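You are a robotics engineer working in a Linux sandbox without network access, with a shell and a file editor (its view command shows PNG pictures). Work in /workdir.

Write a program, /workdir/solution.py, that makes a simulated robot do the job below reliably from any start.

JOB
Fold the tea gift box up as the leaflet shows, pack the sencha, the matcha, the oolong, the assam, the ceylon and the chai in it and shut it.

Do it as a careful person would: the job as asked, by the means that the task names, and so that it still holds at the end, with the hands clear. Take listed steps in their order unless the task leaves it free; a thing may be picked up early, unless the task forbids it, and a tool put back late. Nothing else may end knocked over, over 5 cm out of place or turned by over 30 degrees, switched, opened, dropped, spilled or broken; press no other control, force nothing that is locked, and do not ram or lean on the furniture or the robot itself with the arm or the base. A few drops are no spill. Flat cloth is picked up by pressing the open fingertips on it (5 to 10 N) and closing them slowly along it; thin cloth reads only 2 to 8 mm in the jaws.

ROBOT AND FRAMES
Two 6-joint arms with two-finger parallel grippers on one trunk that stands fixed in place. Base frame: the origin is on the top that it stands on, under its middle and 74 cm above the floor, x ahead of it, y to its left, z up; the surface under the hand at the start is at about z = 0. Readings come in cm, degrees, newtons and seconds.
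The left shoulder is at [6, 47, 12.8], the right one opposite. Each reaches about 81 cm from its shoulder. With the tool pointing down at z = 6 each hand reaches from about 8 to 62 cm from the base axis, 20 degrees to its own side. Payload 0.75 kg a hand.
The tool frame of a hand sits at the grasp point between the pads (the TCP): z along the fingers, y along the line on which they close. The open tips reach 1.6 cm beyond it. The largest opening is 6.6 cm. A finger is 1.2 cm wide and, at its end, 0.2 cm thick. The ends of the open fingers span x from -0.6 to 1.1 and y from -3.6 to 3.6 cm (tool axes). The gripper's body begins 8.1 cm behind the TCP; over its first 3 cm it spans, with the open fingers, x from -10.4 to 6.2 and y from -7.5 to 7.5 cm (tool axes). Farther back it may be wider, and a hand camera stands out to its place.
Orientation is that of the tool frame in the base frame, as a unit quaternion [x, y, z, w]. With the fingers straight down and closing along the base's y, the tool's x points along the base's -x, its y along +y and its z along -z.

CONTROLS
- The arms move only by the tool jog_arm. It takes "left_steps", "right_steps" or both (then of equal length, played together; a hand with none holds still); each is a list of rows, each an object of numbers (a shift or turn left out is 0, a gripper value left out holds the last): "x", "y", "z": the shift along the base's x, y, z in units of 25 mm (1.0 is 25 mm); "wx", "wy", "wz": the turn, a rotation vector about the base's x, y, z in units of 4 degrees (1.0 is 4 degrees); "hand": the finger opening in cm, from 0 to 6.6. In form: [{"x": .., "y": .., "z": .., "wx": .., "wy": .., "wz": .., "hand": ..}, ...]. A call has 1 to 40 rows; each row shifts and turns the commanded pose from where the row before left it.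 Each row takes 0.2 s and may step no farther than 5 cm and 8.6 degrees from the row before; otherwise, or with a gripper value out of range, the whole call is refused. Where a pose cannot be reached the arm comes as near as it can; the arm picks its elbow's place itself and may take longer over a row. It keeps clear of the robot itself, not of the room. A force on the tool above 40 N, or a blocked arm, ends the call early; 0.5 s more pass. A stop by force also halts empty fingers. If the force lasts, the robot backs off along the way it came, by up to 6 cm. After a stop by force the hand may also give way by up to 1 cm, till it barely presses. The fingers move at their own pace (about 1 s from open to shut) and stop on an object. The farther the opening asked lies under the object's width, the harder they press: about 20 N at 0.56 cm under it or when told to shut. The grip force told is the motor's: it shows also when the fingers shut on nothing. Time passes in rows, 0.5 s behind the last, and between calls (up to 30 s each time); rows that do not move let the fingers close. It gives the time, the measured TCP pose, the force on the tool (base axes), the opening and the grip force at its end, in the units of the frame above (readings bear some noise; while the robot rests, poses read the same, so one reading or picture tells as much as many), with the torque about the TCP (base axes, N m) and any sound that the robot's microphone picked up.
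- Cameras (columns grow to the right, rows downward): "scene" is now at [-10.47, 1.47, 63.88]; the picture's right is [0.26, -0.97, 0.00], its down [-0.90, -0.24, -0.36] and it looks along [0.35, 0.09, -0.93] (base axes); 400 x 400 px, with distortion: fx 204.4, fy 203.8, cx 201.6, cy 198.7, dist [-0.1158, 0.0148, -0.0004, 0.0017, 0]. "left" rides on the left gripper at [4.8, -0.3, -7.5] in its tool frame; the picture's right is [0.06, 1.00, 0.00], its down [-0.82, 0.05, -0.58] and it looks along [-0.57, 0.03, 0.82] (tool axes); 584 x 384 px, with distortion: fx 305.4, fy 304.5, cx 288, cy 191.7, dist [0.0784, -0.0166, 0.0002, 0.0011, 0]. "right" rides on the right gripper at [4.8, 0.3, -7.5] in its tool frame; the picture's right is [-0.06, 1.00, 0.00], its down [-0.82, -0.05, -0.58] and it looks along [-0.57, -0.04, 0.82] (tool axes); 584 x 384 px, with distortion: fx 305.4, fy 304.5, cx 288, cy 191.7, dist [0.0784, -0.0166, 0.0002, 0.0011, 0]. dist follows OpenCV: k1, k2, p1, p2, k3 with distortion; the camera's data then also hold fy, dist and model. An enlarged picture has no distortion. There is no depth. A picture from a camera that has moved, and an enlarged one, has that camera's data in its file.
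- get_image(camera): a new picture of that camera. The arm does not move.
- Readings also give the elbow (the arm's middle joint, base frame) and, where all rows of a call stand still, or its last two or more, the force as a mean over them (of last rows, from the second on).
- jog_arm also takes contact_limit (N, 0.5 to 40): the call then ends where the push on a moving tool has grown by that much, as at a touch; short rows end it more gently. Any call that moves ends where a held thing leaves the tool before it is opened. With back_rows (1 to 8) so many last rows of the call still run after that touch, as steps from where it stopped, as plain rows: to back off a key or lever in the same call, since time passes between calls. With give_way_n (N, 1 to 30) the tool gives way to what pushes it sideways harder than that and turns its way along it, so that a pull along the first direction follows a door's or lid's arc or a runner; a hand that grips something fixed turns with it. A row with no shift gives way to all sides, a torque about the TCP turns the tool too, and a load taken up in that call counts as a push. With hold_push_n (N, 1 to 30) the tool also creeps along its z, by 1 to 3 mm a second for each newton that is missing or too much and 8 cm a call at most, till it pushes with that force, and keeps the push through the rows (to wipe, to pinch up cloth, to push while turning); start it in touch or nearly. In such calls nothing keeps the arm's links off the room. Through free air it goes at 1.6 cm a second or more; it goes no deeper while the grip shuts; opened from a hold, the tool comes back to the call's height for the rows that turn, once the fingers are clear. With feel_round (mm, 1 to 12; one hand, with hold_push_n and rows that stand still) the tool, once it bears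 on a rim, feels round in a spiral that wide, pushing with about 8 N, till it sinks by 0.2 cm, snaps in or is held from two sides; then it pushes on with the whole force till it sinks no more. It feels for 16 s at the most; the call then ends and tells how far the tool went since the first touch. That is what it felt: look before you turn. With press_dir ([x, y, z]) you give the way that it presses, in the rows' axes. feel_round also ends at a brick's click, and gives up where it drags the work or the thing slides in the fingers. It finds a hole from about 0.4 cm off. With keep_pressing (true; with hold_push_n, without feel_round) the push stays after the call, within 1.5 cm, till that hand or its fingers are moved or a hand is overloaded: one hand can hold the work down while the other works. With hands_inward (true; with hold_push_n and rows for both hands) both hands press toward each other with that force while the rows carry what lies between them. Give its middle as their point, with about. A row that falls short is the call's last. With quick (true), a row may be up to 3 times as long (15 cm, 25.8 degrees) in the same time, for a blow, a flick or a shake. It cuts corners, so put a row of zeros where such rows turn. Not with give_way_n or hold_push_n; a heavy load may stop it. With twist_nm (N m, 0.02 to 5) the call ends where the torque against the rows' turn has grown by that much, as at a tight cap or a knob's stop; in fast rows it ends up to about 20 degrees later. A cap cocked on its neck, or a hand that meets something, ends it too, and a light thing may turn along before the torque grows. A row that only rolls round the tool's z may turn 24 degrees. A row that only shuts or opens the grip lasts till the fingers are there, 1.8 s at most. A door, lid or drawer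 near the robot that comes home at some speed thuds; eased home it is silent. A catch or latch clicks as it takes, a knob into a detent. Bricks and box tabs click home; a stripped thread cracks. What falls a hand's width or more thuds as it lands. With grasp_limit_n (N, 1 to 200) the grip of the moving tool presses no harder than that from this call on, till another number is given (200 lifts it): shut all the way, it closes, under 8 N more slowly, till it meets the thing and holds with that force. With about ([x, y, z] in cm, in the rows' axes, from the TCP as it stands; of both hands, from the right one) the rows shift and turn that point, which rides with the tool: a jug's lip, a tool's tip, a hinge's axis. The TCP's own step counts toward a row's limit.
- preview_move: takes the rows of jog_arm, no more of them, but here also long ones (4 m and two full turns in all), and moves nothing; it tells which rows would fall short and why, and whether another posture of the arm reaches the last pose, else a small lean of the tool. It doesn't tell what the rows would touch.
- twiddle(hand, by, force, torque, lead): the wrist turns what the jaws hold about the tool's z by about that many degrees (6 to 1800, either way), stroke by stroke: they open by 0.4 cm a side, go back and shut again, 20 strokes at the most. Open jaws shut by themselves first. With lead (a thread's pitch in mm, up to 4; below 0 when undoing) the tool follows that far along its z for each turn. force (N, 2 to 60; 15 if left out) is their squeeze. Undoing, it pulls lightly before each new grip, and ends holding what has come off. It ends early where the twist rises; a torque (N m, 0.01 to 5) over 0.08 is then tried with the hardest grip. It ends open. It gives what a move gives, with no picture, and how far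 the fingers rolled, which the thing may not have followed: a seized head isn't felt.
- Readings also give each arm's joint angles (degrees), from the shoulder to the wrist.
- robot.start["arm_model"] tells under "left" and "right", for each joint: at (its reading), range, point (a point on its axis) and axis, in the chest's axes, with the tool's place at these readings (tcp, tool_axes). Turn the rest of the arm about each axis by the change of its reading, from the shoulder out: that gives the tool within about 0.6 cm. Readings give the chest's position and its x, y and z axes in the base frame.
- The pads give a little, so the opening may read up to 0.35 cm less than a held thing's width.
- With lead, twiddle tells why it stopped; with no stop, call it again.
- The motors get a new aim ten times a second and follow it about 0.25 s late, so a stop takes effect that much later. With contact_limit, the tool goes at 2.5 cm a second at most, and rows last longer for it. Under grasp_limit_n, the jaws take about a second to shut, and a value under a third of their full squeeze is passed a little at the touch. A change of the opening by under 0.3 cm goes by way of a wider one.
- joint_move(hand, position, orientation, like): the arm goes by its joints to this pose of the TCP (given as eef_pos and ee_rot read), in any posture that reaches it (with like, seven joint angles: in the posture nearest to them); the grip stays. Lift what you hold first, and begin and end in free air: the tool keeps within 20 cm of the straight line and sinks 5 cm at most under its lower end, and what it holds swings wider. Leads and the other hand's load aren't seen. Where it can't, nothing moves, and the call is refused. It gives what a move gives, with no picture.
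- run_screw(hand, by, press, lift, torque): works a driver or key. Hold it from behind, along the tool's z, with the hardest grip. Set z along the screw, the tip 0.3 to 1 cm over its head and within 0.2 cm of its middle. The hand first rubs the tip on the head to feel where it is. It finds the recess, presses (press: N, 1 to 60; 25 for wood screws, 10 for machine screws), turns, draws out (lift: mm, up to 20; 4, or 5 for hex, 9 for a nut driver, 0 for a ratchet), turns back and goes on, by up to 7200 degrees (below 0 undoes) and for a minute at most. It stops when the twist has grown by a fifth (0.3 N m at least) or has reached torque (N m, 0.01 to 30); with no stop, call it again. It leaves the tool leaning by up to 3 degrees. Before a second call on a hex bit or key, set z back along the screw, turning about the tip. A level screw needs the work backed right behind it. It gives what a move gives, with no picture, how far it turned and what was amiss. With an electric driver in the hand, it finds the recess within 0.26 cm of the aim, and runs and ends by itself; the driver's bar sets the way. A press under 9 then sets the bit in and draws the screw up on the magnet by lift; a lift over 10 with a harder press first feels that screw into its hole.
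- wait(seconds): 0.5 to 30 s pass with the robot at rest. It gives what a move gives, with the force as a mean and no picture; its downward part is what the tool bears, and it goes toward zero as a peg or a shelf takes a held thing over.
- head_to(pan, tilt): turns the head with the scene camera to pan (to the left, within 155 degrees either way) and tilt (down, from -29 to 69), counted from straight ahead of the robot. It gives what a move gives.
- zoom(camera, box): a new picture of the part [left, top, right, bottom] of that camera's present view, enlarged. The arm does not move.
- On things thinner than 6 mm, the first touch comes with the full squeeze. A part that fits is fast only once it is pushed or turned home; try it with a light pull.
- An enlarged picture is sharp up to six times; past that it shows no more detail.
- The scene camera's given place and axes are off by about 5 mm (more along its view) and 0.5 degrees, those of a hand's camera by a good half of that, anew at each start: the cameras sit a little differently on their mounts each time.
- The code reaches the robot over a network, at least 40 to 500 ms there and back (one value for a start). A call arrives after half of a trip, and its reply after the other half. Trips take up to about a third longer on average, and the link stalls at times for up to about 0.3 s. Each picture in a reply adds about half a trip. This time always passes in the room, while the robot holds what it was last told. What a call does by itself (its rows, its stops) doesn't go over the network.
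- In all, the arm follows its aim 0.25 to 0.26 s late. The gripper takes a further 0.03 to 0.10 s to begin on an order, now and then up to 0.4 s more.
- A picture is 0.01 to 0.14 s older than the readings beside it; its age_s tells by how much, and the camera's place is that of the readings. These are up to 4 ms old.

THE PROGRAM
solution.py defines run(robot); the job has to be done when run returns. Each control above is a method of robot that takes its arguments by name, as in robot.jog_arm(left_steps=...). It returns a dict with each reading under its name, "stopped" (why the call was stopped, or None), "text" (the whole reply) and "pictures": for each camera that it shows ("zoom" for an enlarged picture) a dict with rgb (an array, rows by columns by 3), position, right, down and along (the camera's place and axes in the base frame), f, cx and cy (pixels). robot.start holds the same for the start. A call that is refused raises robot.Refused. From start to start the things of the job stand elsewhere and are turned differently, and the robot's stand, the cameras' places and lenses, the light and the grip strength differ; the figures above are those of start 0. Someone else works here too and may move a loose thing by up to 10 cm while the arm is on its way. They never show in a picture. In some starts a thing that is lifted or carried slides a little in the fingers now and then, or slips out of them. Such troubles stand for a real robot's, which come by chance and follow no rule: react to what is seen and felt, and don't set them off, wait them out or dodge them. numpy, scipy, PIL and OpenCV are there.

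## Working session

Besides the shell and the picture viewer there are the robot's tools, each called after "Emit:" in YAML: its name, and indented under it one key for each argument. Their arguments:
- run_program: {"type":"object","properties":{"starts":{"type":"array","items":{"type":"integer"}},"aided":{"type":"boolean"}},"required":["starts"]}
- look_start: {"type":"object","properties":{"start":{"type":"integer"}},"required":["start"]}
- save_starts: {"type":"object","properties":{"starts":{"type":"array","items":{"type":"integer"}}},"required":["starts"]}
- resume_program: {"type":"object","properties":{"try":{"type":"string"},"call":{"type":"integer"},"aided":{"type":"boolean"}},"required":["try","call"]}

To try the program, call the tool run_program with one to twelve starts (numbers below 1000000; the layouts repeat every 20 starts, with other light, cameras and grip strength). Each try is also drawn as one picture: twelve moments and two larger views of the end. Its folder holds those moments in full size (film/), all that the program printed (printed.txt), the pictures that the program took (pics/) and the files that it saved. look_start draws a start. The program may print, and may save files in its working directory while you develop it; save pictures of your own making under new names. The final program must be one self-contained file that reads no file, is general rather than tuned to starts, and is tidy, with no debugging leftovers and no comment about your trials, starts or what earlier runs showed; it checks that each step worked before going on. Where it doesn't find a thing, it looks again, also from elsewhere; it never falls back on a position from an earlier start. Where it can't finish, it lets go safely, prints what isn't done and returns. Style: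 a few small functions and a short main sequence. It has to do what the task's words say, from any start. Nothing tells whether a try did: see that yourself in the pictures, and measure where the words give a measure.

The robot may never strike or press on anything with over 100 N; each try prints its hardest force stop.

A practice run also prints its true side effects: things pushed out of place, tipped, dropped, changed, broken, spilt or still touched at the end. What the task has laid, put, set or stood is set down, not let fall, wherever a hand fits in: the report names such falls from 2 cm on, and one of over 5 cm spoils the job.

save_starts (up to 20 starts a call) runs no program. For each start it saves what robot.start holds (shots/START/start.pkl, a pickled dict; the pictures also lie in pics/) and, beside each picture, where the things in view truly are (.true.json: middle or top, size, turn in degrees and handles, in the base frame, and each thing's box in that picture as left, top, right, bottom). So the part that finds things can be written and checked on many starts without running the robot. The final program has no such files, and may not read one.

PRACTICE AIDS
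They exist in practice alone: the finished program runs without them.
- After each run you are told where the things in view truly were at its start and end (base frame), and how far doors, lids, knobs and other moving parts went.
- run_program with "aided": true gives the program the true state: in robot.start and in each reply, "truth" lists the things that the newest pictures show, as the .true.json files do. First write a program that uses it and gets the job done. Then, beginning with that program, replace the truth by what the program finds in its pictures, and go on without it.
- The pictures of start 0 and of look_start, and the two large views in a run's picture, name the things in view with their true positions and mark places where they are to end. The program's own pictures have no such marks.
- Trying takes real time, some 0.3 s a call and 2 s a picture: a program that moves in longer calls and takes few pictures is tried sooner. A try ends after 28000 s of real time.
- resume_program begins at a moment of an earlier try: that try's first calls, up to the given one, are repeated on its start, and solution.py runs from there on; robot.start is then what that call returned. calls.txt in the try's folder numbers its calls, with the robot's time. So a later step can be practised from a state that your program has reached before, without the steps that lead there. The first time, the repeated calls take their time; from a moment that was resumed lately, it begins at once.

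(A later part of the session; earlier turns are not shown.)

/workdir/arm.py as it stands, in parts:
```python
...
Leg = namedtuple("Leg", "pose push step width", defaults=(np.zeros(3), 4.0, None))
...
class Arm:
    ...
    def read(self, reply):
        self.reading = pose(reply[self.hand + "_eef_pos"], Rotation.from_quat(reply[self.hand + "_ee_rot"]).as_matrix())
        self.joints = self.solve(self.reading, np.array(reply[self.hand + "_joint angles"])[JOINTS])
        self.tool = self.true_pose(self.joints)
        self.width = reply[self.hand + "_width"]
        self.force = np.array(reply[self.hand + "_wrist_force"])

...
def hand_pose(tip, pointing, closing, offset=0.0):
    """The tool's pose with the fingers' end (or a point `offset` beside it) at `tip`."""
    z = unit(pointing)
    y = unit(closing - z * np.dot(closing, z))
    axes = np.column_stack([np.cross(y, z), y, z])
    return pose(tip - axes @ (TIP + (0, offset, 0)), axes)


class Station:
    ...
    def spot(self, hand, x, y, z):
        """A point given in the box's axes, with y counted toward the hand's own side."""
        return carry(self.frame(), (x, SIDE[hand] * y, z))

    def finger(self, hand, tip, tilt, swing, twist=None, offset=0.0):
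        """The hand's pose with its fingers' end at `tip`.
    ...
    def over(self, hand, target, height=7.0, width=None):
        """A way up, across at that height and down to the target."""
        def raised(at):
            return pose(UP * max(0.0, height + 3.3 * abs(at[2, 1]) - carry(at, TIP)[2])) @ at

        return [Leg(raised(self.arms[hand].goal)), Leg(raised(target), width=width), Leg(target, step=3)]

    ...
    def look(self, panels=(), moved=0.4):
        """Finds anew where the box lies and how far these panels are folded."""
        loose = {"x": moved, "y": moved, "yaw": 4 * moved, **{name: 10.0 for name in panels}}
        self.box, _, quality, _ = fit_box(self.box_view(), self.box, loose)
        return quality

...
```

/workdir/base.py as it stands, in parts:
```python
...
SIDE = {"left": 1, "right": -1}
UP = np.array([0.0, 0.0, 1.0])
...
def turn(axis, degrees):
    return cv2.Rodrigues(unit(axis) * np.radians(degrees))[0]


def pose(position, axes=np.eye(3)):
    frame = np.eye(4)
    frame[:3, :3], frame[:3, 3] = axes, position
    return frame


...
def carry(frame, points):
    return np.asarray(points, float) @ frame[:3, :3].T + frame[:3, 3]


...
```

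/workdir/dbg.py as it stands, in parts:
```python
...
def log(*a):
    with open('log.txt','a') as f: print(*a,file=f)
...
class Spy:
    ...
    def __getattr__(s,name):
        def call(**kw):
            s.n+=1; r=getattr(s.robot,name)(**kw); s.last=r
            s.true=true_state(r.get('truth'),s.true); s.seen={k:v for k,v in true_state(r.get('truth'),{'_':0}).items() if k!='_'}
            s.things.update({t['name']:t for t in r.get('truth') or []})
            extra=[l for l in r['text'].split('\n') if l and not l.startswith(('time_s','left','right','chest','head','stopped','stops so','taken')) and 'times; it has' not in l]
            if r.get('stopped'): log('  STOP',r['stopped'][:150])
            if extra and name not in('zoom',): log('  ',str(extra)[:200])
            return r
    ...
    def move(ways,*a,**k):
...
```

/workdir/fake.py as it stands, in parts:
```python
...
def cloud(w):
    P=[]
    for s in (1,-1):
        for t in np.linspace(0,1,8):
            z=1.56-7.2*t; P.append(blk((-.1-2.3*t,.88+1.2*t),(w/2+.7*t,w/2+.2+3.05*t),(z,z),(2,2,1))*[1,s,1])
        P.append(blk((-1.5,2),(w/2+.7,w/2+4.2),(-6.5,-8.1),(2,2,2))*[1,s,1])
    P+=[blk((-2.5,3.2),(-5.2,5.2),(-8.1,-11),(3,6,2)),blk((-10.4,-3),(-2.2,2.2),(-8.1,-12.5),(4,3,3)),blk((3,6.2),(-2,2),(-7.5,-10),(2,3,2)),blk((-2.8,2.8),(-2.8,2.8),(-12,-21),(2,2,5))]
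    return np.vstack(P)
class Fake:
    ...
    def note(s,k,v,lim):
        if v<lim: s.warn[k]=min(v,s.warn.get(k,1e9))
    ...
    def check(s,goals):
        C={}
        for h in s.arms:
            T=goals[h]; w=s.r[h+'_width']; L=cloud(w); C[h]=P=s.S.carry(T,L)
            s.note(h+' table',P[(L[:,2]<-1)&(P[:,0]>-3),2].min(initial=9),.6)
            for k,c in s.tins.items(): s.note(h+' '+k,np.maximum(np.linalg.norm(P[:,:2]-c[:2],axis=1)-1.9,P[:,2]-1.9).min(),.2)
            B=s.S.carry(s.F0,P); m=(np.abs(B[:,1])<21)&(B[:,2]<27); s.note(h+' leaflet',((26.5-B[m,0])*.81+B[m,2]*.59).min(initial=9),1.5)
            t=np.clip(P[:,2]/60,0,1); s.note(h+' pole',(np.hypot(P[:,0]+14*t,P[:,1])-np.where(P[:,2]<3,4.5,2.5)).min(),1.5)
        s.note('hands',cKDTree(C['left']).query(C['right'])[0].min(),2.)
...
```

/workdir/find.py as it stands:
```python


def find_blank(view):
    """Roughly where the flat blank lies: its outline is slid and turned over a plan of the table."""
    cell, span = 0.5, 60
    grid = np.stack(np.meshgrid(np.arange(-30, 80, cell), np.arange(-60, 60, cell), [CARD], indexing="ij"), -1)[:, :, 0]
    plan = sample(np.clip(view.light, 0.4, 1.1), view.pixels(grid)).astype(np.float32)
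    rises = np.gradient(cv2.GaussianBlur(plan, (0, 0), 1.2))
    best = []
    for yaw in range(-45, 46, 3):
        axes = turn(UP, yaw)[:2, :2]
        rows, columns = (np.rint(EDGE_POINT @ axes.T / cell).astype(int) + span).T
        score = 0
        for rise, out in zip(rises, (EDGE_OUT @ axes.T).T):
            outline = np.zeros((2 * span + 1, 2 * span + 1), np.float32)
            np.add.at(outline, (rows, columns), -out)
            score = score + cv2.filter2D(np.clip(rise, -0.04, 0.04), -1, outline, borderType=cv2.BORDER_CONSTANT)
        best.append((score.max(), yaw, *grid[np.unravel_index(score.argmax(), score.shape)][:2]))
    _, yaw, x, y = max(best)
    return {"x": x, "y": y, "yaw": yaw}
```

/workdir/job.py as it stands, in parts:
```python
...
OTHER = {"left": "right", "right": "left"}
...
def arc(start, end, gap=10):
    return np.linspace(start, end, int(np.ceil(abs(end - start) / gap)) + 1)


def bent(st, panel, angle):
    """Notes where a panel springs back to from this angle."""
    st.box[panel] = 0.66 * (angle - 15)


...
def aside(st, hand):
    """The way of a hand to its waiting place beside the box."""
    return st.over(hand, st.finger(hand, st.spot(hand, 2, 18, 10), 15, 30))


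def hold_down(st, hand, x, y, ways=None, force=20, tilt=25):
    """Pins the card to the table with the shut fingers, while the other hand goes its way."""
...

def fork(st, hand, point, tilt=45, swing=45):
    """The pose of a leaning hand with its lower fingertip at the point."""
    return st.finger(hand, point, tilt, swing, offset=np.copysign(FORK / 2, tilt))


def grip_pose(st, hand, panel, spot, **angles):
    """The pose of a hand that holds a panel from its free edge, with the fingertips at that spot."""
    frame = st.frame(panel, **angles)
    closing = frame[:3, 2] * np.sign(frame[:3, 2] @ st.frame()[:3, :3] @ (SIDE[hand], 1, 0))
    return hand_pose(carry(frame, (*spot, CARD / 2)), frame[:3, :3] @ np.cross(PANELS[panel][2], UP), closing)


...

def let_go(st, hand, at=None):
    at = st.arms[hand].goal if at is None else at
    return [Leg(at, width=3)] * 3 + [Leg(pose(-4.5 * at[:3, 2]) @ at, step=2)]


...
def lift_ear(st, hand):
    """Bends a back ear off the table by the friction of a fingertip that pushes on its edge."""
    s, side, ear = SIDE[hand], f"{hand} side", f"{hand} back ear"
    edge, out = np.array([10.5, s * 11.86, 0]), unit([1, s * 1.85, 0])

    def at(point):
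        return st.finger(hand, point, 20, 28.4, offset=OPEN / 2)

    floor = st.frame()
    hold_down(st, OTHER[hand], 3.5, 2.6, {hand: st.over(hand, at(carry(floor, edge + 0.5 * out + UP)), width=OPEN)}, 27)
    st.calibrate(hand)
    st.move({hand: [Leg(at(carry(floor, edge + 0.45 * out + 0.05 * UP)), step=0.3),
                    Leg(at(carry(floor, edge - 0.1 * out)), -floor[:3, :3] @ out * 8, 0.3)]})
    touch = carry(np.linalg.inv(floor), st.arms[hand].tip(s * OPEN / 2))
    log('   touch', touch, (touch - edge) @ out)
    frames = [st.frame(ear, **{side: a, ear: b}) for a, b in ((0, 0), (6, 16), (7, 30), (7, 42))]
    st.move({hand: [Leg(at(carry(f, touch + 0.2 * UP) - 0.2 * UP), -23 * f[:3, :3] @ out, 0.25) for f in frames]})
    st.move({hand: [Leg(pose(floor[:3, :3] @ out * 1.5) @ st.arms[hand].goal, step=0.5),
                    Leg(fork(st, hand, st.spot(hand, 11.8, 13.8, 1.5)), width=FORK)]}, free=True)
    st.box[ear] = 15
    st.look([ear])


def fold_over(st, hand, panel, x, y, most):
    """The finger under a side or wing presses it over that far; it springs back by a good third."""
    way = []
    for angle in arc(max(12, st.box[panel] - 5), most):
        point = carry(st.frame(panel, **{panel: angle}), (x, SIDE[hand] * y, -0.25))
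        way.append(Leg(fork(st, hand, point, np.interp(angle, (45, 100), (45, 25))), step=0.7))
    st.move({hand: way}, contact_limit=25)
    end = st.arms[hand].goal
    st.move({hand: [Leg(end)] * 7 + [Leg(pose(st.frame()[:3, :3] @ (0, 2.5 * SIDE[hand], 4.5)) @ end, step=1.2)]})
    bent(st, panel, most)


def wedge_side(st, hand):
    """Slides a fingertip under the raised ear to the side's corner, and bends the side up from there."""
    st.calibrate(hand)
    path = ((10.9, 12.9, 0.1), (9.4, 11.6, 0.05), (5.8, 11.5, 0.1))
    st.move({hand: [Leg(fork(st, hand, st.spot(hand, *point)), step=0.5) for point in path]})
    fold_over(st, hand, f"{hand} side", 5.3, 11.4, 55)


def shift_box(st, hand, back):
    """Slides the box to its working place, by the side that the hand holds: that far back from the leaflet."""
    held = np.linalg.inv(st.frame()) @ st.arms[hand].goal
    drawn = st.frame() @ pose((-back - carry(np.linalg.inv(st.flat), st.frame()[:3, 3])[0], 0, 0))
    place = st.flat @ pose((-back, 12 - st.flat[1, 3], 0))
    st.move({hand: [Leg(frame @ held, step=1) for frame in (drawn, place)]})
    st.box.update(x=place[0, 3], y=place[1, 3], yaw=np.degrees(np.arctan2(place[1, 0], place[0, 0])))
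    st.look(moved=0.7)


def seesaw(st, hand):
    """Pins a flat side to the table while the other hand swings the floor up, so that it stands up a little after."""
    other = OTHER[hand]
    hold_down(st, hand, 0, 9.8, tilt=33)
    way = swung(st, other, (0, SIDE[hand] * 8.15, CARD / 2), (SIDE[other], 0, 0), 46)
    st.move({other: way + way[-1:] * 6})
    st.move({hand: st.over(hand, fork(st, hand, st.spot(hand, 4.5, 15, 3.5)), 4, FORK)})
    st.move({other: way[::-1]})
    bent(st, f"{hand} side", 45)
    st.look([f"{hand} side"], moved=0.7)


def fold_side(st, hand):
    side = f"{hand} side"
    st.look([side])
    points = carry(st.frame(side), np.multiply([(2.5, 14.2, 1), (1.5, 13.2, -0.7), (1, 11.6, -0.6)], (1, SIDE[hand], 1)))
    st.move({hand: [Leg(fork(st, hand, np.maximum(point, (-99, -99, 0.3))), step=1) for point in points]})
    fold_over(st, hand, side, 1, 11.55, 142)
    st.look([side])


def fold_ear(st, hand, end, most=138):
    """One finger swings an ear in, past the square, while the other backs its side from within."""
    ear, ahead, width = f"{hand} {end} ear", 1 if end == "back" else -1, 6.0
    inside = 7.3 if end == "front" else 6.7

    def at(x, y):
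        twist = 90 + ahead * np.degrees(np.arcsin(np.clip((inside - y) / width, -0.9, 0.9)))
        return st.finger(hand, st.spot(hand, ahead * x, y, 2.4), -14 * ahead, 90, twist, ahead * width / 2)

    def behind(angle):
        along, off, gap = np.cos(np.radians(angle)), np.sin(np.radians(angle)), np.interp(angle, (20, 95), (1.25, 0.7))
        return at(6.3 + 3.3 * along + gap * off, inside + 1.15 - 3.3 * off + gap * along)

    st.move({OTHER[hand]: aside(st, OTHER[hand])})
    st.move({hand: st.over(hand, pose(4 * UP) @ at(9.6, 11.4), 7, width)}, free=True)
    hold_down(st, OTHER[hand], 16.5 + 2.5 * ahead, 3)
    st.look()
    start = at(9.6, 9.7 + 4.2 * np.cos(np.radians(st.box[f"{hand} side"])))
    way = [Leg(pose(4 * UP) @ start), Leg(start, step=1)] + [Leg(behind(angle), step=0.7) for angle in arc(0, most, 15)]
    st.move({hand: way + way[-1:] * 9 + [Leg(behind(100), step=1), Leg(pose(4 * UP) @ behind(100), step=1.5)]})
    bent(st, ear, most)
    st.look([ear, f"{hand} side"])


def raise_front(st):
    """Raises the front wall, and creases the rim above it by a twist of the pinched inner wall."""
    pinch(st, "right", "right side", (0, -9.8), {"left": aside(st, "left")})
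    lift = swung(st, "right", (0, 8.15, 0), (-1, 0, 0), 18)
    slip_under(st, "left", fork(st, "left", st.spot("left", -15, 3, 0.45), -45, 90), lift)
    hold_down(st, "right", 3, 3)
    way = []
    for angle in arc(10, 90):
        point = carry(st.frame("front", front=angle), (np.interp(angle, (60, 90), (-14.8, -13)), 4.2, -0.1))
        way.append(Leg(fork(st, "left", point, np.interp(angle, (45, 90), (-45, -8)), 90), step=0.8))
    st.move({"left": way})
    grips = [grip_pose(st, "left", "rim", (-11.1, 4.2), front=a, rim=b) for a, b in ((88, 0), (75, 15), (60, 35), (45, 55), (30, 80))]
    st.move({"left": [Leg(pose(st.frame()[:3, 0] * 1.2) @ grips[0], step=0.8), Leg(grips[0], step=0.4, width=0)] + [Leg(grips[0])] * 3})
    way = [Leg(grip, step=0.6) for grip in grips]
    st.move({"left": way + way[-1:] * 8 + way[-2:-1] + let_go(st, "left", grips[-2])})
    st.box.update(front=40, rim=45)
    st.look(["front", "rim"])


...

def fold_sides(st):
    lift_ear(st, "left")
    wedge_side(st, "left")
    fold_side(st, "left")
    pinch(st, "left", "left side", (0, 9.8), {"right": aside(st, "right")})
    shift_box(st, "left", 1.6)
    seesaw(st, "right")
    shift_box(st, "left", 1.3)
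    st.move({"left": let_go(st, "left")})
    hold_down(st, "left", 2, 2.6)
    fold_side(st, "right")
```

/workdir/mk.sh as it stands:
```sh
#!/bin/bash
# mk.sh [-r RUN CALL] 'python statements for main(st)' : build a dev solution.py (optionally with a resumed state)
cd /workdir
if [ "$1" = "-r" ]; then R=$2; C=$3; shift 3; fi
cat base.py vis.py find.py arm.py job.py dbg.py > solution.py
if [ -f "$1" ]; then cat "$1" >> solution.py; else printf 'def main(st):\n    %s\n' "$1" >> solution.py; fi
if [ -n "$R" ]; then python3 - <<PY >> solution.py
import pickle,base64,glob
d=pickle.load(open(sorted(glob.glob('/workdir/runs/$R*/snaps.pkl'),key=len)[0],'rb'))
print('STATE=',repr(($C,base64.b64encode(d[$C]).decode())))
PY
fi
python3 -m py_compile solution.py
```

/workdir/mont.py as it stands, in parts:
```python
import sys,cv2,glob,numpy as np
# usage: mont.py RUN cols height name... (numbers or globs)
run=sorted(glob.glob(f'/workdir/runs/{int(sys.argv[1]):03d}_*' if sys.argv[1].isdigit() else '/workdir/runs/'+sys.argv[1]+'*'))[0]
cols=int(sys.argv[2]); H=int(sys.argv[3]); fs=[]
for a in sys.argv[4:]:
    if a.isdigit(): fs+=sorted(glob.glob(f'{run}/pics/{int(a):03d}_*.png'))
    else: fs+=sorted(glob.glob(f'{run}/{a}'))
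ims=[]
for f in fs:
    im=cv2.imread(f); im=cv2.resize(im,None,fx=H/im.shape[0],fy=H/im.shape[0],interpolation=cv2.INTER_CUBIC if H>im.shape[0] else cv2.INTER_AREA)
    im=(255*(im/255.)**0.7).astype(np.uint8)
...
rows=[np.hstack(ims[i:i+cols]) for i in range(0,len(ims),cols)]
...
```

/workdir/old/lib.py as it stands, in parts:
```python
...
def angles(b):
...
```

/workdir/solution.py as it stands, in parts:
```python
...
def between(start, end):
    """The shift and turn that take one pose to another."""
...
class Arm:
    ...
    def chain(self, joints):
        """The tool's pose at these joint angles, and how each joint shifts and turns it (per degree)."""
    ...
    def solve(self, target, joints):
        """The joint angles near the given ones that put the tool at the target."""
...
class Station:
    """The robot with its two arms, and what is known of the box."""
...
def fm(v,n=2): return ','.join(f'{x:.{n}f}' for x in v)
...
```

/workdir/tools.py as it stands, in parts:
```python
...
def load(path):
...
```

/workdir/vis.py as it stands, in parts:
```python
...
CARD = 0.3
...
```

```bash
cd /workdir && for s in 1 4 17; do echo == $s; cat runs/045_start$s/log.txt | sed -n '17,$p' | cut -c1-190; done
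```

```text
== 1
#17 36s  l 11.0,12.9,2.6 e -0.0,-0.1,0.0 F -6,2,1 w3.2 | yaw=4 LBE=12 LS=0
#18 look (373, 394)  | off  | unseen 
#19 cal left (129, 154) shift -0.1,0.0,0.1,-0.2,-0.3,0.3 stray -0.0,0.0,0.0,-0.0,-0.2,0.1
#20 43s  l 5.8,10.8,1.3 e 0.8,0.1,0.0 F 9,-1,-3 w3.2 | LBE=29 LS=6
#21 46s  l 5.2,10.0,3.3 e 0.8,0.5,-0.3 F 3,6,-6 w3.3 | LS=42
#22 49s  l 4.3,12.2,8.2 e -0.2,0.2,0.1 F -1,1,-4 w3.2 | LBE=14 LS=20
#23 look (365, 391)  | off LBE=-2 | unseen 
#24 54s  l 0.6,11.6,1.5 e 0.4,0.7,-0.2 F -2,20,5 w3.3 | LS=12
  STOP stopped in row 14 (left hand): the force on the tool changed by as much as was asked; the commanded pose now lies on the row's line, as far along as t
#26 61s  r 3.5,-2.8,0.5 e -0.2,-0.4,0.2 F -2,-9,25 | y=8.4 yaw=5 LS=112 LBE=3
#26 61s  l 0.5,6.1,3.1 e 0.1,0.1,-0.0 F 2,-1,-1 w3.2 | 
#27 64s  l 0.3,8.7,7.7 e -0.1,0.2,0.1 F 1,-3,-3 w3.2 | LS=64 LBE=6
#28 look (261, 322)  | off LBE=8 | unseen 
#29 69s  l -0.0,9.0,1.7 e -0.0,0.1,0.1 F -1,3,2 w3.6 | r 2.2,-17.7,10.9 e 0.2,0.3,0.9 F 5,6,-0 | 
#30 70s  l -0.1,8.8,1.8 e -0.1,-0.1,0.2 F -2,2,2 w0.2 | 
#31 73s  l -1.1,12.7,2.0 e -0.2,-0.2,0.3 F 0,-7,-3 w0.2 | x=14.6 y=12.2 yaw=1
#32 look (371, 448)  | off back=2 | unseen 
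#33 78s  r -0.2,-9.7,0.6 e -0.2,0.1,0.3 F 1,5,11 | 
#34 79s  r -0.3,-9.7,0.5 e -0.3,0.1,0.2 F 2,8,15 | 
#35 85s  l 0.0,2.7,13.4 e -0.0,0.1,-0.0 F -3,9,-2 w0.2 | y=10.0 LS=67 RS=41 back=4
#36 88s  r 3.6,-13.9,5.5 e -0.1,0.3,0.9 F 1,1,3 w3.2 | y=9.4 LS=72 RS=21 back=2 front=-2 RW=5
#37 93s  l 0.1,8.9,1.8 e 0.0,-0.0,0.2 F -0,-1,2 w0.2 | y=12.3 LS=64 RS=19
#38 look (302, 428)  | off RS=2 back=-3 RW=-4 | unseen 
#39 96s  l 0.2,8.7,1.8 e 0.1,-0.0,0.2 F 2,-4,-1 w0.2 | x=15.2 yaw=2 front=0
#40 look (294, 430)  | off  | unseen 
#41 100s  l -0.1,10.7,6.2 e 0.3,-0.1,0.6 F -1,-1,-5 w3.0 | x=14.9
#42 103s  l 2.2,2.7,0.4 e 0.2,0.1,0.1 F -0,-1,19 | lid=2
#43 look (319, 377)  | off lid=-2 | unseen 
#44 107s  r 0.7,-11.4,2.0 e 0.5,-0.6,0.3 F -8,-25,5 w3.3 | RS=16
  STOP stopped in row 13 (right hand): the force on the tool changed by as much as was asked; the commanded pose now lies on the row's line, as far along as 
#46 113s  l 2.6,2.7,0.4 e 0.3,0.1,0.1 F 0,13,28 | RS=83 RFE=-45
#46 113s  r 0.6,-7.6,3.8 e 0.0,-0.2,-0.2 F 3,6,-1 w3.2 | 
#47 117s  r 0.4,-10.1,9.0 e -0.1,-0.1,0.5 F 4,9,-1 w3.2 | 
#48 look (210, 284)  | off RFE=45 | unseen 
#49 121s . l 2.1,17.7,10.3 e 0.1,-0.3,0.3 F 3,-5,-0 | y=12.1 yaw=5 RS=50 RFE=-21
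#50 125s . r -7.9,-9.4,6.8 e -0.4,-0.1,1.0 F 0,1,4 w6.0 | 
#51 129s . l 14.0,2.5,0.5 e 0.0,-0.5,0.2 F 0,2,11 | y=12.3 yaw=4 lid=1 RFE=-16
#52 130s . l 14.0,2.5,0.4 e 0.0,-0.5,0.1 F 0,-1,21 | 
#53 look (212, 316)  | off x=0.2 lid=2 RFE=-28 RS=35 | unseen 
#54 134s . r -8.6,-9.9,4.4 e -1.6,-1.9,2.7 F 1,2,3 w6.0 | 
#55 136s . r -7.3,-8.9,3.8 e -1.8,-2.4,2.1 F -3,-9,-0 w6.0 | 
#56 139s . r -4.1,-8.7,3.9 e -1.9,-2.3,2.2 F -3,-9,-1 w6.0 | 
#57 143s . r -5.9,-8.4,7.4 e -2.2,-2.2,1.7 F -1,-0,-4 w6.0 | RS=48
#58 look (216, 328)  | off x=0.2 RFE=106 RS=1 | unseen 
#59 147s . r 0.2,-20.4,12.3 e -1.8,-2.4,2.3 F 3,7,1 w6.0 | 
#60 153s . l -7.5,9.0,6.0 e -0.0,-0.3,0.1 F 1,-1,3 w6.0 | x=14.7 yaw=5
#61 157s . r 11.7,-5.4,2.3 e -2.3,-2.4,2.0 F 1,1,3 | 
#62 158s . r 11.7,-6.2,0.4 e -2.3,-3.2,0.1 F 5,5,8 | 
#63 160s  r 11.7,-6.2,0.4 e -2.3,-3.2,0.1 F 4,7,13 | 
#64 look (247, 370)  | off x=0.2 | unseen 
#65 164s . l -7.3,8.1,1.9 e -0.3,0.0,0.2 F -2,6,2 w6.0 | LFE=16 LS=74 back=0
#66 167s . l -5.9,6.0,2.0 e -0.4,-0.6,0.3 F -4,1,5 w6.0 | LFE=66 LS=82
#67 169s . l -2.3,6.0,1.8 e -0.0,-0.4,0.1 F -1,2,1 w6.0 | LFE=113 LS=72
#68 174s . l -3.7,6.2,5.7 e 0.1,-0.1,-0.0 F -0,1,-5 w6.0 | LFE=82 LS=59
#69 look (252, 325) LFE=68 | off LFE=6 | unseen 
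== 4
#17 30s  l 11.0,13.1,2.5 e 0.0,0.1,-0.1 F -5,1,1 w3.2 | LBE=14 LS=1
#18 look (399, 408)  | off  | unseen 
#19 cal left (126, 155) shift -0.0,-0.0,0.1,0.3,0.1,-0.4 stray -0.0,-0.0,0.0,0.1,0.0,-0.3
#20 36s  l 5.9,11.0,1.3 e 0.9,0.3,0.1 F 10,0,-1 w3.2 | LBE=30 LS=3
#21 38s  l 5.2,10.2,3.3 e 0.8,0.7,-0.3 F 6,5,-4 w3.3 | x=16.5 yaw=-7 LBE=34 LS=34
#22 42s  l 4.6,12.2,8.0 e 0.1,0.2,-0.1 F -0,-0,-5 w3.2 | yaw=-6 LBE=14 LS=14
#23 look (394, 409)  | off LS=3 | unseen 
#24 45s  l 0.6,11.5,1.8 e 0.4,0.6,0.4 F -6,19,22 w3.1 | 
  STOP stopped in row 14 (left hand): the force on the tool changed by as much as was asked; the commanded pose now lies on the row's line, as far along as t
#26 52s  r 3.7,-2.7,0.3 e -0.2,-0.3,0.0 F -0,-4,24 | x=16.0 y=9.5 yaw=-1 LS=68
#26 52s  l 0.8,6.3,3.0 e -0.0,-0.0,-0.0 F 2,-0,-0 w3.2 | 
#27 55s  l 1.2,8.6,7.6 e 0.4,-0.2,0.1 F -1,-1,-5 w3.2 | LS=57
#28 look (74, 380)  | off x=0.7 y=2.3 yaw=-7 LS=29 | unseen 
#29 59s  l 0.4,8.7,1.7 e 0.4,-0.3,0.1 F -2,3,2 w3.6 | r 2.1,-17.6,10.8 e 0.1,0.4,0.8 F 3,7,-0 | y=9.3 yaw=0
#30 60s  l 0.5,8.6,1.7 e 0.5,-0.4,0.1 F 1,-1,-0 w0.2 | 
#31 62s  l 0.7,11.8,1.7 e 0.2,0.0,0.2 F -4,2,0 w0.2 | x=14.8 y=12.6 yaw=-10
#32 look (381, 462)  | off yaw=1 | unseen 
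#33 67s  r -0.1,-9.7,0.5 e -0.1,0.1,0.2 F 1,0,14 | 
#34 68s  r -0.1,-9.7,0.4 e -0.1,0.1,0.1 F 0,-2,18 | 
#35 74s  l 0.7,2.7,13.4 e 0.3,-0.0,-0.0 F -3,8,-3 w0.2 | x=14.3 y=10.3 yaw=-9 LS=60 RS=44 LBE=19 back=11
#36 77s  r 3.8,-13.8,5.1 e 0.1,0.4,0.5 F 1,1,3 w3.2 | y=9.7 yaw=-10 LS=66 RS=20 LBE=16 back=2 RW=2
#37 81s  l 0.4,9.1,1.6 e 0.0,0.1,0.1 F 1,-0,3 w0.2 | x=14.5 y=12.8 LS=57 back=-0
#38 look (393, 451)  | off LBE=-3 RW=-2 | unseen 
#39 83s  l 1.9,8.7,1.7 e 0.1,-0.1,0.2 F 5,-3,-2 w0.2 | x=15.8 y=12.1 yaw=-9
#40 look (375, 446)  | off  | unseen 
#41 86s  l 0.7,11.4,5.6 e 0.2,-0.2,0.3 F -0,-1,-5 w3.0 | 
#42 89s  l 1.9,2.6,0.5 e -0.1,0.0,0.2 F -1,2,26 | 
#43 look (326, 378)  | off  | unseen 
#44 92s  r 0.4,-11.7,1.5 e 0.2,-0.8,-0.3 F -0,-29,6 w3.3 | RS=12
#45 97s  r -0.2,-4.7,3.7 e -0.2,0.0,0.5 F -1,-9,2 w3.2 | RS=133 RFE=-2
#46 100s  r -0.1,-7.0,7.5 e -0.1,0.1,-0.2 F 1,9,-1 w3.2 | RS=72
#47 look (214, 269)  | off RFE=3 | unseen 
#48 103s . l 1.9,17.9,10.1 e -0.1,-0.1,0.1 F 4,-2,0 | y=12.5
#49 107s . r -7.8,-9.2,6.1 e -0.3,0.1,0.3 F -0,1,2 w6.0 | 
#50 110s . l 13.9,2.6,0.5 e -0.1,-0.4,0.2 F 0,3,13 | 
#51 112s . l 13.9,2.6,0.5 e -0.1,-0.4,0.2 F -1,2,26 | 
#52 look (237, 315)  | off  | unseen 
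#53 114s . r -7.5,-8.8,3.3 e -0.5,-0.7,1.6 F 0,3,4 w6.0 | 
#54 116s . r -7.3,-7.9,2.9 e -1.7,-1.4,1.2 F -2,-10,2 w6.0 | RFE=15 RS=81
#55 118s . r -4.6,-7.8,2.7 e -2.4,-1.5,1.0 F -3,11,6 w6.1 | RFE=53
#56 122s . r -4.8,-7.6,6.2 e -1.1,-1.3,0.5 F 0,1,-4 w6.0 | RFE=31 RS=72
#57 look (228, 313)  | off RFE=48 | unseen 
#58 126s . r 1.2,-19.2,11.2 e -0.8,-1.2,1.2 F 2,7,0 w6.0 | 
#59 131s . l -7.5,9.0,6.0 e 0.0,-0.4,0.1 F 1,-1,4 w6.0 | x=15.6
#60 134s . r 13.0,-4.2,1.2 e -1.0,-1.2,0.9 F 0,1,3 | 
#61 136s . r 12.9,-4.7,0.2 e -1.1,-1.7,-0.1 F 0,3,9 | 
#62 136s  r 12.9,-4.7,0.2 e -1.1,-1.7,-0.1 F 2,8,15 | 
#63 look (290, 365)  | off yaw=1 | unseen 
#64 141s . l -7.3,7.7,2.3 e -0.3,-0.4,0.6 F -3,11,23 w6.2 | y=12.0 yaw=-7 LFE=5 lid=8 LS=74 back=-10 front=3
#65 143s . l -6.1,5.2,2.6 e -0.5,-1.3,0.9 F -5,-5,12 w5.8 | LFE=54 LS=90 lid=5 back=-6
#66 145s . l -2.4,6.3,1.9 e -0.1,-0.0,0.2 F -5,3,0 w6.0 | x=15.8 yaw=-8 LFE=113 LS=61 lid=0 back=-0 front=1
#67 149s . l -3.6,6.0,5.7 e 0.1,-0.3,0.0 F -0,-1,-5 w6.0 | LFE=82 LS=53
#68 look (234, 302) LFE=70 | off yaw=1 LFE=8 | unseen 
== 17
#17 28s  l 11.1,12.9,2.7 e 0.1,-0.1,0.1 F -4,3,2 w3.2 | LBE=12 LS=1
#18 look (374, 395)  | off  | unseen 
#19 cal left (129, 155) shift -0.0,-0.0,0.0,0.2,0.1,-0.2 stray -0.0,-0.0,0.0,0.1,0.0,-0.2
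#20 33s  l 6.2,10.8,1.3 e 1.2,0.1,0.1 F 10,-0,1 w3.2 | LBE=28 LS=3
#21 35s  l 5.4,10.1,3.1 e 1.0,0.6,-0.5 F 4,6,-5 w3.3 | LBE=31 LS=34
#22 38s  l 4.3,12.1,8.1 e -0.1,0.1,-0.1 F 4,-4,-2 w3.2 | x=16.7 yaw=7 LBE=12 LS=15
#23 look (371, 392)  | off  | unseen 
#24 42s  l 0.4,11.2,1.3 e 0.2,0.3,-0.1 F -2,19,10 w3.2 | 
  STOP stopped in row 14 (right hand): the force on the tool passed its limit at 40 N (the readings are from after the stop); the commanded pose is now the m
#26 47s  r 3.3,-2.8,0.4 e -0.4,-0.2,0.1 F -9,-18,30 w0.1 | y=2.6 LS=122 LBE=1
#26 47s  l 0.2,5.6,3.1 e 0.0,0.1,-0.0 F 1,-4,0 w3.2 | 
#27 50s  l 0.3,8.2,7.6 e 0.1,0.1,0.0 F 2,-7,-2 w3.2 | LS=66 LBE=8
#28 look (243, 281)  | off LBE=5 | unseen 
#29 54s  l 0.1,8.7,2.1 e 0.1,-0.1,0.4 F -1,3,2 w3.6 | r 2.1,-17.8,9.9 e 0.1,0.2,-0.1 F 3,5,-0 | 
#30 56s  l 0.1,8.5,2.0 e 0.1,-0.3,0.4 F -0,2,2 w0.2 | y=2.4 yaw=8
#31 59s  l -0.9,18.0,2.0 e -0.2,0.1,0.3 F 1,-6,-0 w0.2 | x=14.0 y=11.7 yaw=3
#32 look (362, 445)  | off y=-0.2 | unseen 
#33 63s  r -0.0,-9.7,0.4 e -0.0,0.1,0.1 F -1,-6,22 | 
#34 68s  l 0.0,2.6,13.3 e -0.3,0.2,-0.1 F -3,10,-1 w0.2 | y=9.6 LS=70 RS=43 back=4 front=2
#35 72s  r 3.9,-14.1,4.3 e 0.2,0.1,-0.3 F 1,-0,2 w3.2 | x=14.2 y=9.0 yaw=2 LS=75 RS=24 back=2 front=-4 RW=9
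#36 76s  l 0.3,8.8,2.0 e -0.0,0.1,0.3 F -1,1,7 w0.2 | y=11.7 yaw=4 LS=66 RS=20 front=0
#37 look (270, 416)  | off y=-0.2 back=-2 | unseen 
#38 77s  l 0.5,8.6,2.0 e -0.1,-0.0,0.3 F -2,5,2 w0.2 | x=14.8 y=11.5
#39 look (297, 416)  | off y=-0.1 | unseen 
#40 80s  l 0.1,10.7,6.2 e 0.0,0.1,0.4 F 0,-1,-4 w3.0 | x=14.6
#41 83s  l 2.1,2.7,0.4 e 0.1,0.1,0.1 F 0,-2,17 | 
#42 look (294, 367)  | off y=-0.1 | unseen 
#43 86s  r 0.6,-11.2,1.3 e 0.4,-0.3,-0.4 F -5,-16,5 w3.2 | RS=18
  STOP stopped in row 10 (right hand): the force on the tool changed by as much as was asked; the commanded pose now lies on the row's line, as far along as 
#45 91s  l 2.4,2.9,0.4 e 0.2,0.3,0.1 F 1,18,34 | x=14.8 y=11.7 yaw=5 RS=52 RFE=-6
#45 91s  r 1.0,-9.5,2.6 e 0.0,-0.0,-0.0 F 1,0,0 w3.3 | 
#46 94s  r 0.9,-11.6,6.7 e -0.1,0.4,-0.4 F 3,7,-2 w3.2 | RS=27 RFE=-2
#47 look (176, 221)  | off y=-0.2 RS=57 RFE=2 | unseen 
#48 97s . l 1.9,17.9,10.2 e -0.1,-0.1,0.2 F 4,-4,1 | x=14.5
#49 101s . r -7.9,-8.7,6.0 e -0.3,0.6,0.1 F -0,0,2 w6.0 | 
#50 104s . l 13.9,2.6,0.5 e -0.1,-0.4,0.2 F -1,3,14 | y=11.9 yaw=3 back=-0
#51 105s . l 13.9,2.6,0.5 e -0.1,-0.4,0.2 F -1,1,27 | 
#52 look (231, 333)  | off y=-0.2 yaw=1 back=3 | unseen 
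#53 108s . r -8.7,-10.2,5.0 e -1.7,-2.2,3.3 F -0,4,3 w6.0 | 
#54 108s . r -8.7,-10.3,5.0 e -3.1,-3.7,3.3 F 0,1,1 w6.0 | 
#55 111s . r -5.7,-10.2,4.9 e -3.5,-3.9,3.2 F -2,-7,-0 w6.0 | 
#56 115s . r -7.5,-10.0,8.6 e -3.8,-3.8,2.9 F 0,2,-4 w6.0 | 
#57 look (208, 311)  | off y=-0.2 yaw=1 RFE=82 RS=-4 RW=-8 | unseen 
#58 118s . r -1.4,-22.0,13.4 e -3.4,-4.0,3.4 F 2,7,1 w6.0 | 
#59 123s . l -7.7,9.0,5.8 e -0.2,-0.3,-0.0 F 1,-1,2 w6.0 | x=14.2 yaw=4
#60 127s . r 10.1,-7.3,3.1 e -3.9,-4.3,2.8 F 1,1,3 | 
#61 128s . r 9.9,-8.3,1.0 e -4.1,-5.3,0.7 F 0,0,2 | 
#62 128s  r 9.8,-8.6,0.3 e -4.2,-5.6,0.0 F 4,5,12 | yaw=3 back=2 RS=14
#63 look (125, 344)  | off x=0.2 y=-0.2 back=-2 RS=12 | unseen 
#64 132s . l -7.2,8.1,1.7 e -0.2,-0.0,-0.0 F -1,6,0 w6.0 | LFE=14 LS=84 back=0 RS=2
#65 134s . l -5.5,6.4,1.7 e -0.0,-0.1,-0.0 F -1,5,0 w6.0 | yaw=4 LFE=79 LS=77
#66 136s . l -2.4,6.3,1.6 e -0.1,-0.1,-0.1 F -2,3,1 w6.0 | yaw=3 LFE=118 LS=73
#67 140s . l -3.8,6.1,5.6 e -0.1,-0.2,-0.2 F -0,-1,-5 w6.0 | LFE=96 LS=59 RS=6
#68 look (172, 321)  | off y=-0.3 LFE=-13 LS=-4 back=2 RS=8 | unseen 
```

```bash
cd /workdir; ls runs/045_start17; sed -n '50,57p' runs/045_start17/calls.txt | cut -c1-400; cat runs/045_start17/printed.txt | head; python3 mont.py 045_start1 3 420 $(ls runs/045_start1/pics | grep zoom.png | tail -6 | sed 's/^/pics\//')
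```

```text
calls.txt
film
film.png
log.txt
pics
printed.txt
snaps.pkl
solution.py
views.pkl
50 104.2 s jog_arm
51 105.2 s jog_arm
52 105.5 s zoom
53 107.7 s jog_arm
54 108.5 s jog_arm
55 110.7 s jog_arm
56 114.7 s jog_arm
57 114.7 s zoom
6 pics
```

View /tmp/m0.png

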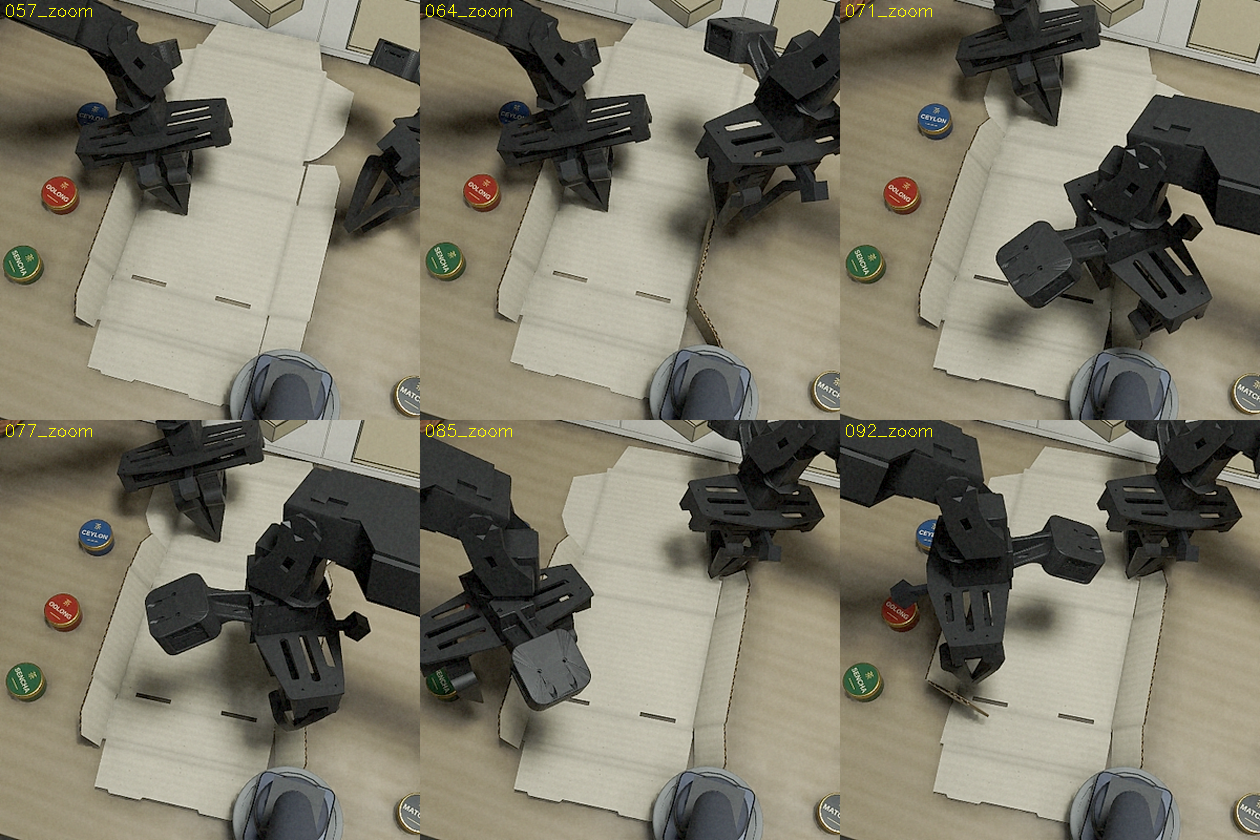

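```bash
cd /workdir
python3 - <<'E'
s=open('job.py').read()
s=s.replace('def fork(st, hand, point, tilt=45, swing=45):','def fork(st, hand, point, tilt=45, swing=20):')
s=s.replace('st.spot(hand, 11.8, 13.8, 1.5))','st.spot(hand, 11.8, 13.8, 1.5), swing=45)')
s=s.replace('Leg(fork(st, hand, st.spot(hand, *point)), step=0.5)','Leg(fork(st, hand, st.spot(hand, *point), swing=45), step=0.5)')
s=s.replace('def fold_over(st, hand, panel, x, y, most):','def fold_over(st, hand, panel, x, edge, most, swing=20):')
s=s.replace('''(x, SIDE[hand] * y, -0.25))
        way.append(Leg(fork(st, hand, point, np.interp(angle, (45, 100), (45, 25))), step=0.7))''','''(x, SIDE[hand] * (edge - 0.95), -0.25))
        way.append(Leg(fork(st, hand, point, np.interp(angle, (45, 100), (45, 25)), swing), step=0.7))''')
s=s.replace('f"{hand} side", 5.3, 11.4, 55)','f"{hand} side", 5.3, 12.35, 65, swing=45)')
s=s.replace('fold_over(st, hand, side, 1, 11.55, 142)','fold_over(st, hand, side, 1, 12.5, 144)')
s=s.replace('[(2.5, 14.2, 1), (1.5, 13.2, -0.7), (1, 11.6, -0.6)]','[(1.5, 14.2, 1), (1, 13.1, -0.7), (1, 11.9, -0.7)]')
a=s.index('def grip_pose('); b=s.index('def let_go(')
s=s[:a]+'''def grip_pose(st, hand, panel, spot, inward, twist=45, **angles):
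    """The pose of a hand whose fingers point `inward` over a panel's edge and end at the spot (both in the flat blank).

    Of its two ways round, it is the one nearer to that twist."""
    frame = st.frame(panel, **angles)
    jaws = turn(UP, st.box["yaw"] - SIDE[hand] * twist)[:, 1]
    return hand_pose(carry(frame, (*spot, CARD / 2)), frame[:3, :3] @ (*inward, 0), frame[:3, 2] * np.sign(frame[:3, 2] @ jaws))


def pinch(st, hand, grip, ways=None, opening=3.6):
    way = st.over(hand, pose(-4 * grip[:3, 2]) @ grip, width=opening) + [Leg(grip, step=1.2)]
    st.move({hand: way, **(ways or {})}, free=True)
    st.move({hand: [Leg(grip, width=0)] * 3})


def pinch_side(st, hand, ways=None):
    pinch(st, hand, grip_pose(st, hand, f"{hand} side", (0, SIDE[hand] * 10.3), (0, -SIDE[hand])), ways)


def bending(st, hand, panel, stages):
    """The way of a hand that holds a panel and takes it through these stages, each a set of creases' angles."""
    held = np.linalg.inv(st.frame(panel)) @ st.arms[hand].goal
    return [Leg(st.frame(panel, **angles) @ held, step=1) for angles in stages]


'''+s[b:]
s=s.replace('''    return [Leg(at, width=3)] * 3 + [Leg(pose(-4.5 * at[:3, 2]) @ at, step=2)]''','''    return [Leg(at, width=2)] * 3 + [Leg(pose(-4.5 * at[:3, 2]) @ at, step=2)]''')
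a=s.index('def shift_box('); b=s.index('def seesaw(')
s=s[:a]+'''def shift_box(st, hand, *places):
    """Slides the box by the side that the hand holds. A place tells how far back from the leaflet, and at which y."""
    held = np.linalg.inv(st.frame()) @ st.arms[hand].goal
    frames = [st.flat @ pose((-back, y - st.flat[1, 3], 0)) for back, y in places]
    st.move({hand: [Leg(frame @ held, step=1.2) for frame in frames]})
    st.box.update(x=frames[-1][0, 3], y=frames[-1][1, 3], yaw=np.degrees(np.arctan2(st.flat[1, 0], st.flat[0, 0])))
    st.look(moved=0.7)


'''+s[b:]
a=s.index('def fold_ear('); b=s.index('def raise_front(')
s=s[:a]+'''def fold_ear(st, hand, end, most=150):
    """Pinches an ear from above and twists it in, well past the square."""
    ear, side, ahead = f"{hand} {end} ear", f"{hand} side", 1 if end == "back" else -1
    st.move({OTHER[hand]: aside(st, OTHER[hand])})
    st.move({hand: st.over(hand, st.finger(hand, st.spot(hand, 9 * ahead, 10, 8), 10, 0, 90 - 90 * ahead))}, free=True)
    hold_down(st, OTHER[hand], 16.5 + 2.5 * ahead, 3)
    st.look([side])
    pinch(st, hand, grip_pose(st, hand, ear, (ahead * 9.2, SIDE[hand] * 10.7), (0, -SIDE[hand]), 90 - 90 * ahead))
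    way = bending(st, hand, ear, [{side: 84, ear: a} for a in (*arc(st.box[ear], most, 14), *[most] * 8, *arc(most, 92, 14))])
    st.move({hand: way + let_go(st, hand, way[-1].pose)})
    bent(st, ear, most)
    st.look([ear, side])


'''+s[b:]
s=s.replace('''    pinch(st, "right", "right side", (0, -9.8), {"left": aside(st, "left")})''','''    pinch_side(st, "right", {"left": aside(st, "left")})''')
s=s.replace('grip_pose(st, "left", "rim", (-11.1, 4.2), front=a, rim=b)','grip_pose(st, "left", "rim", (-11.1, 4.2), (1, 0), 90, front=a, rim=b)')
a=s.index('def fold_sides(')
s=s[:a]+'''def fold_sides(st):
    lift_ear(st, "left")
    wedge_side(st, "left")
    fold_side(st, "left")
    pinch_side(st, "left", {"right": aside(st, "right")})
    shift_box(st, "left", (1.6, st.box["y"]), (1.6, 14))
    seesaw(st, "right")
    shift_box(st, "left", (1.6, 19.5), (1.3, 15.5))
    st.move({"left": let_go(st, "left")})
    hold_down(st, "left", 2, 2.6)
    fold_side(st, "right")
'''
open('job.py','w').write(s)
s=open('dbg.py').read()
s=s.replace("            if r.get('stopped'): log(","            if 'short' in r['text'] or 'near' in r['text']: log('  TEXT',[l for l in r['text'].split('\\n') if 'short' in l or 'near' in l],[k for k in r if not k.startswith(('left','right','chest'))])\n            if r.get('stopped'): log(")
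open('dbg.py','w').write(s)
s=open('fake.py').read()
s=s.replace("for k,c in s.tins.items(): s.note(h+' '+k,","for k,c in s.tins.items():\n                if s.t>60 and c[1]>0: c=np.array([c[0],max(c[1],30.2)])\n                s.note(h+' '+k,")
s=s.replace("np.where(P[:,2]<3,4.5,2.5)).min(),1.5)","np.where(P[:,2]<3,4.5,2.5)).min(),2.5)")
open('fake.py','w').write(s)
E
./mk.sh 'get_ready(st); fold_sides(st); fold_ear(st,"right","front"); fold_ear(st,"left","front"); raise_front(st); roll_front(st)' && python3 fake.py 1 4 15 11; python3 -c "
import pickle;d=pickle.load(open('shots/1/start.pkl','rb'));print(d['arm_model']['left']['range'])"
```

```text
start 1
  seesaw:704<fold_sides:785 hands 1.0;
  fold_ear:723 right pole -1.9;
  hold_down:588<fold_ear:724 right pole -1.9;
  hold_down:591<fold_ear:724 right pole -1.9;
  pinch:610<fold_ear:726 right pole -1.9;
  pinch:611<fold_ear:726 right pole 0.2;
  fold_ear:728 right pole -0.1;
  fold_ear:723 left limit 0.0;
  hold_down:588<fold_ear:724 right limit 0.0;
  hold_down:591<fold_ear:724 right limit 0.0;
  pinch:610<fold_ear:726 left limit 0.0;
  pinch:611<fold_ear:726 left limit 0.0;
  fold_ear:728 left limit 0.0;
  pinch:610<pinch_side:615 right limit 0.2;
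  slip_under:639<raise_front:737 right limit 1.4;
  slip_under:643<raise_front:737 right limit 0.0;
time 219 []
start 4
  seesaw:704<fold_sides:785 hands 1.0;
  fold_ear:723 right pole 1.8;
  hold_down:588<fold_ear:724 right pole 1.8;
  hold_down:591<fold_ear:724 right pole 1.8;
  pinch:610<fold_ear:726 right pole 1.8;
  fold_ear:723 left limit 0.0;
  pinch:610<fold_ear:726 left limit 0.0;
  pinch:611<fold_ear:726 left limit 0.0;
  fold_ear:728 left limit 0.0;
  slip_under:639<raise_front:737 right limit 0.0; right UNREACHED -0.9;
  slip_under:643<raise_front:737 right limit 0.0; right UNREACHED -1.0;
time 219 []
start 15
  seesaw:704<fold_sides:785 hands 1.0;
  fold_ear:723 right pole -1.8;
  hold_down:588<fold_ear:724 right pole -1.8;
  hold_down:591<fold_ear:724 right pole -1.8;
  pinch:610<fold_ear:726 right pole -2.1;
  pinch:611<fold_ear:726 right pole -2.0;
  fold_ear:728 right pole -2.4;
  fold_ear:723 left limit 0.0;
  hold_down:588<fold_ear:724 right UNREACHED -80.7; right limit 0.0; right jump -77.8;
  hold_down:591<fold_ear:724 right UNREACHED -36.9; right limit 0.0;
  pinch:610<fold_ear:726 left limit 0.0;
  pinch:611<fold_ear:726 left limit 0.0;
  fold_ear:728 left limit 0.0;
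  pinch:610<pinch_side:615 right UNREACHED -23.7; right limit 0.0;
  pinch:611<pinch_side:615 right limit 0.0;
  slip_under:639<raise_front:737 right limit 0.0; left pole 2.0;
  slip_under:641<raise_front:737 left pole 2.2;
  slip_under:643<raise_front:737 right limit 0.0; left pole 2.2;
  hold_down:588<raise_front:738 right limit 0.0; left pole 2.2;
  hold_down:591<raise_front:738 right limit 0.0; left pole 2.2;
time 219 []
start 11
  get_ready:568 right jump -29.7;
  seesaw:704<fold_sides:785 hands 1.0;
  fold_ear:723 right pole 1.5;
  hold_down:588<fold_ear:724 right pole 1.5;
  hold_down:591<fold_ear:724 right pole 1.5;
  pinch:610<fold_ear:726 right pole 1.5;
  fold_ear:723 left limit 0.0;
  pinch:610<fold_ear:726 left limit 0.0;
  pinch:611<fold_ear:726 left limit 0.0;
  fold_ear:728 left limit 0.0;
  slip_under:639<raise_front:737 right limit 0.0; right UNREACHED -2.2;
  slip_under:643<raise_front:737 right limit 0.0; right UNREACHED -2.3;
time 219 []
[[-175.0, 175.0], [-104.0, 70.0], [0.0, 0.0], [2.0, 178.0], [-175.0, 175.0], [-105.0, 126.0], [-175.0, 175.0]]
```

```bash
cd /workdir && cat > lab.py <<'E'
"""offline pose lab: from lab import *; st=station(1)"""
import sys,os; sys.path.insert(0,'/workdir'); os.makedirs('/tmp/f',exist_ok=True)
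import solution as S, fake as Fk
from solution import *
os.chdir('/tmp/f')
def station(n,back=1.3,y=15.5,**angles):
    f=Fk.Fake(S,n); st=Station(f); st.box.update({k:f.box[k] for k in('x','y','yaw')}); st.flat=st.frame()
    p=st.flat@pose((-back,y-st.flat[1,3],0)); st.box.update(x=p[0,3],y=p[1,3]); st.box.update({k.replace('_',' '):v for k,v in angles.items()}); st.f=f
    return st
def info(st,h,T,seed=None):
    a=st.arms[h]; q=a.joints if seed is None else seed
    if seed is None:
        v=T[:2,3]-a.points[0][:2]; az=np.degrees(np.arctan2(v[1],v[0])); best=None
        for q6 in(-120,0,120):
            q=a.solve(T,np.array([az,0,100,0,80,q6])); e=np.abs(between(a.chain(q)[0],T)).max()+abs(q[3])/1e3
            if best is None or e<best[0]: best=(e,q)
        q=best[1]
    q=a.solve(T,q); e=np.abs(between(a.chain(q)[0],T)).max()
    P=carry(T,Fk.cloud(2)); t=np.clip(P[:,2]/60,0,1); pole=(np.hypot(P[:,0]+14*t,P[:,1])-np.where(P[:,2]<3,4.5,2.5)).min()
    B=carry(np.linalg.inv(st.flat),P); m=(np.abs(B[:,1])<21)&(B[:,2]<27); leaf=((26.5-B[m,0])*.81+B[m,2]*.59).min(initial=99)
    return f"q {fm(q,0)} err {e:.1f} pole {pole:.1f} leaf {leaf:.1f} tcp {fm(T[:3,3],1)}"
E
cat > /tmp/t.py <<'E'
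from lab import *
for n in (4,15):
  st=station(n,left_side=80,right_side=80)
  for h in SIDE:
    for tw in (180,0):
      for a in (0,75,150):
        ear=f'{h} front ear'; g=grip_pose(st,h,ear,(-9.2,SIDE[h]*10.7),(0,-SIDE[h]),tw); held=np.linalg.inv(st.frame(ear))@g
        print(n,h,tw,a,info(st,h,st.frame(ear,**{ear:a})@held))
  print('pinch R',info(st,'right',grip_pose(st,'right','right side',(0,-10.3),(0,1))))
E
PYTHONPATH=/workdir python3 /tmp/t.py
```

```text
Traceback (most recent call last):
  File "/tmp/t.py", line 1, in <module>
    from lab import *
  File "/workdir/lab.py", line 3, in <module>
    import solution as S, fake as Fk
  File "/workdir/solution.py", line 3, in <module>
    import cv2
ModuleNotFoundError: No module named 'cv2'
```

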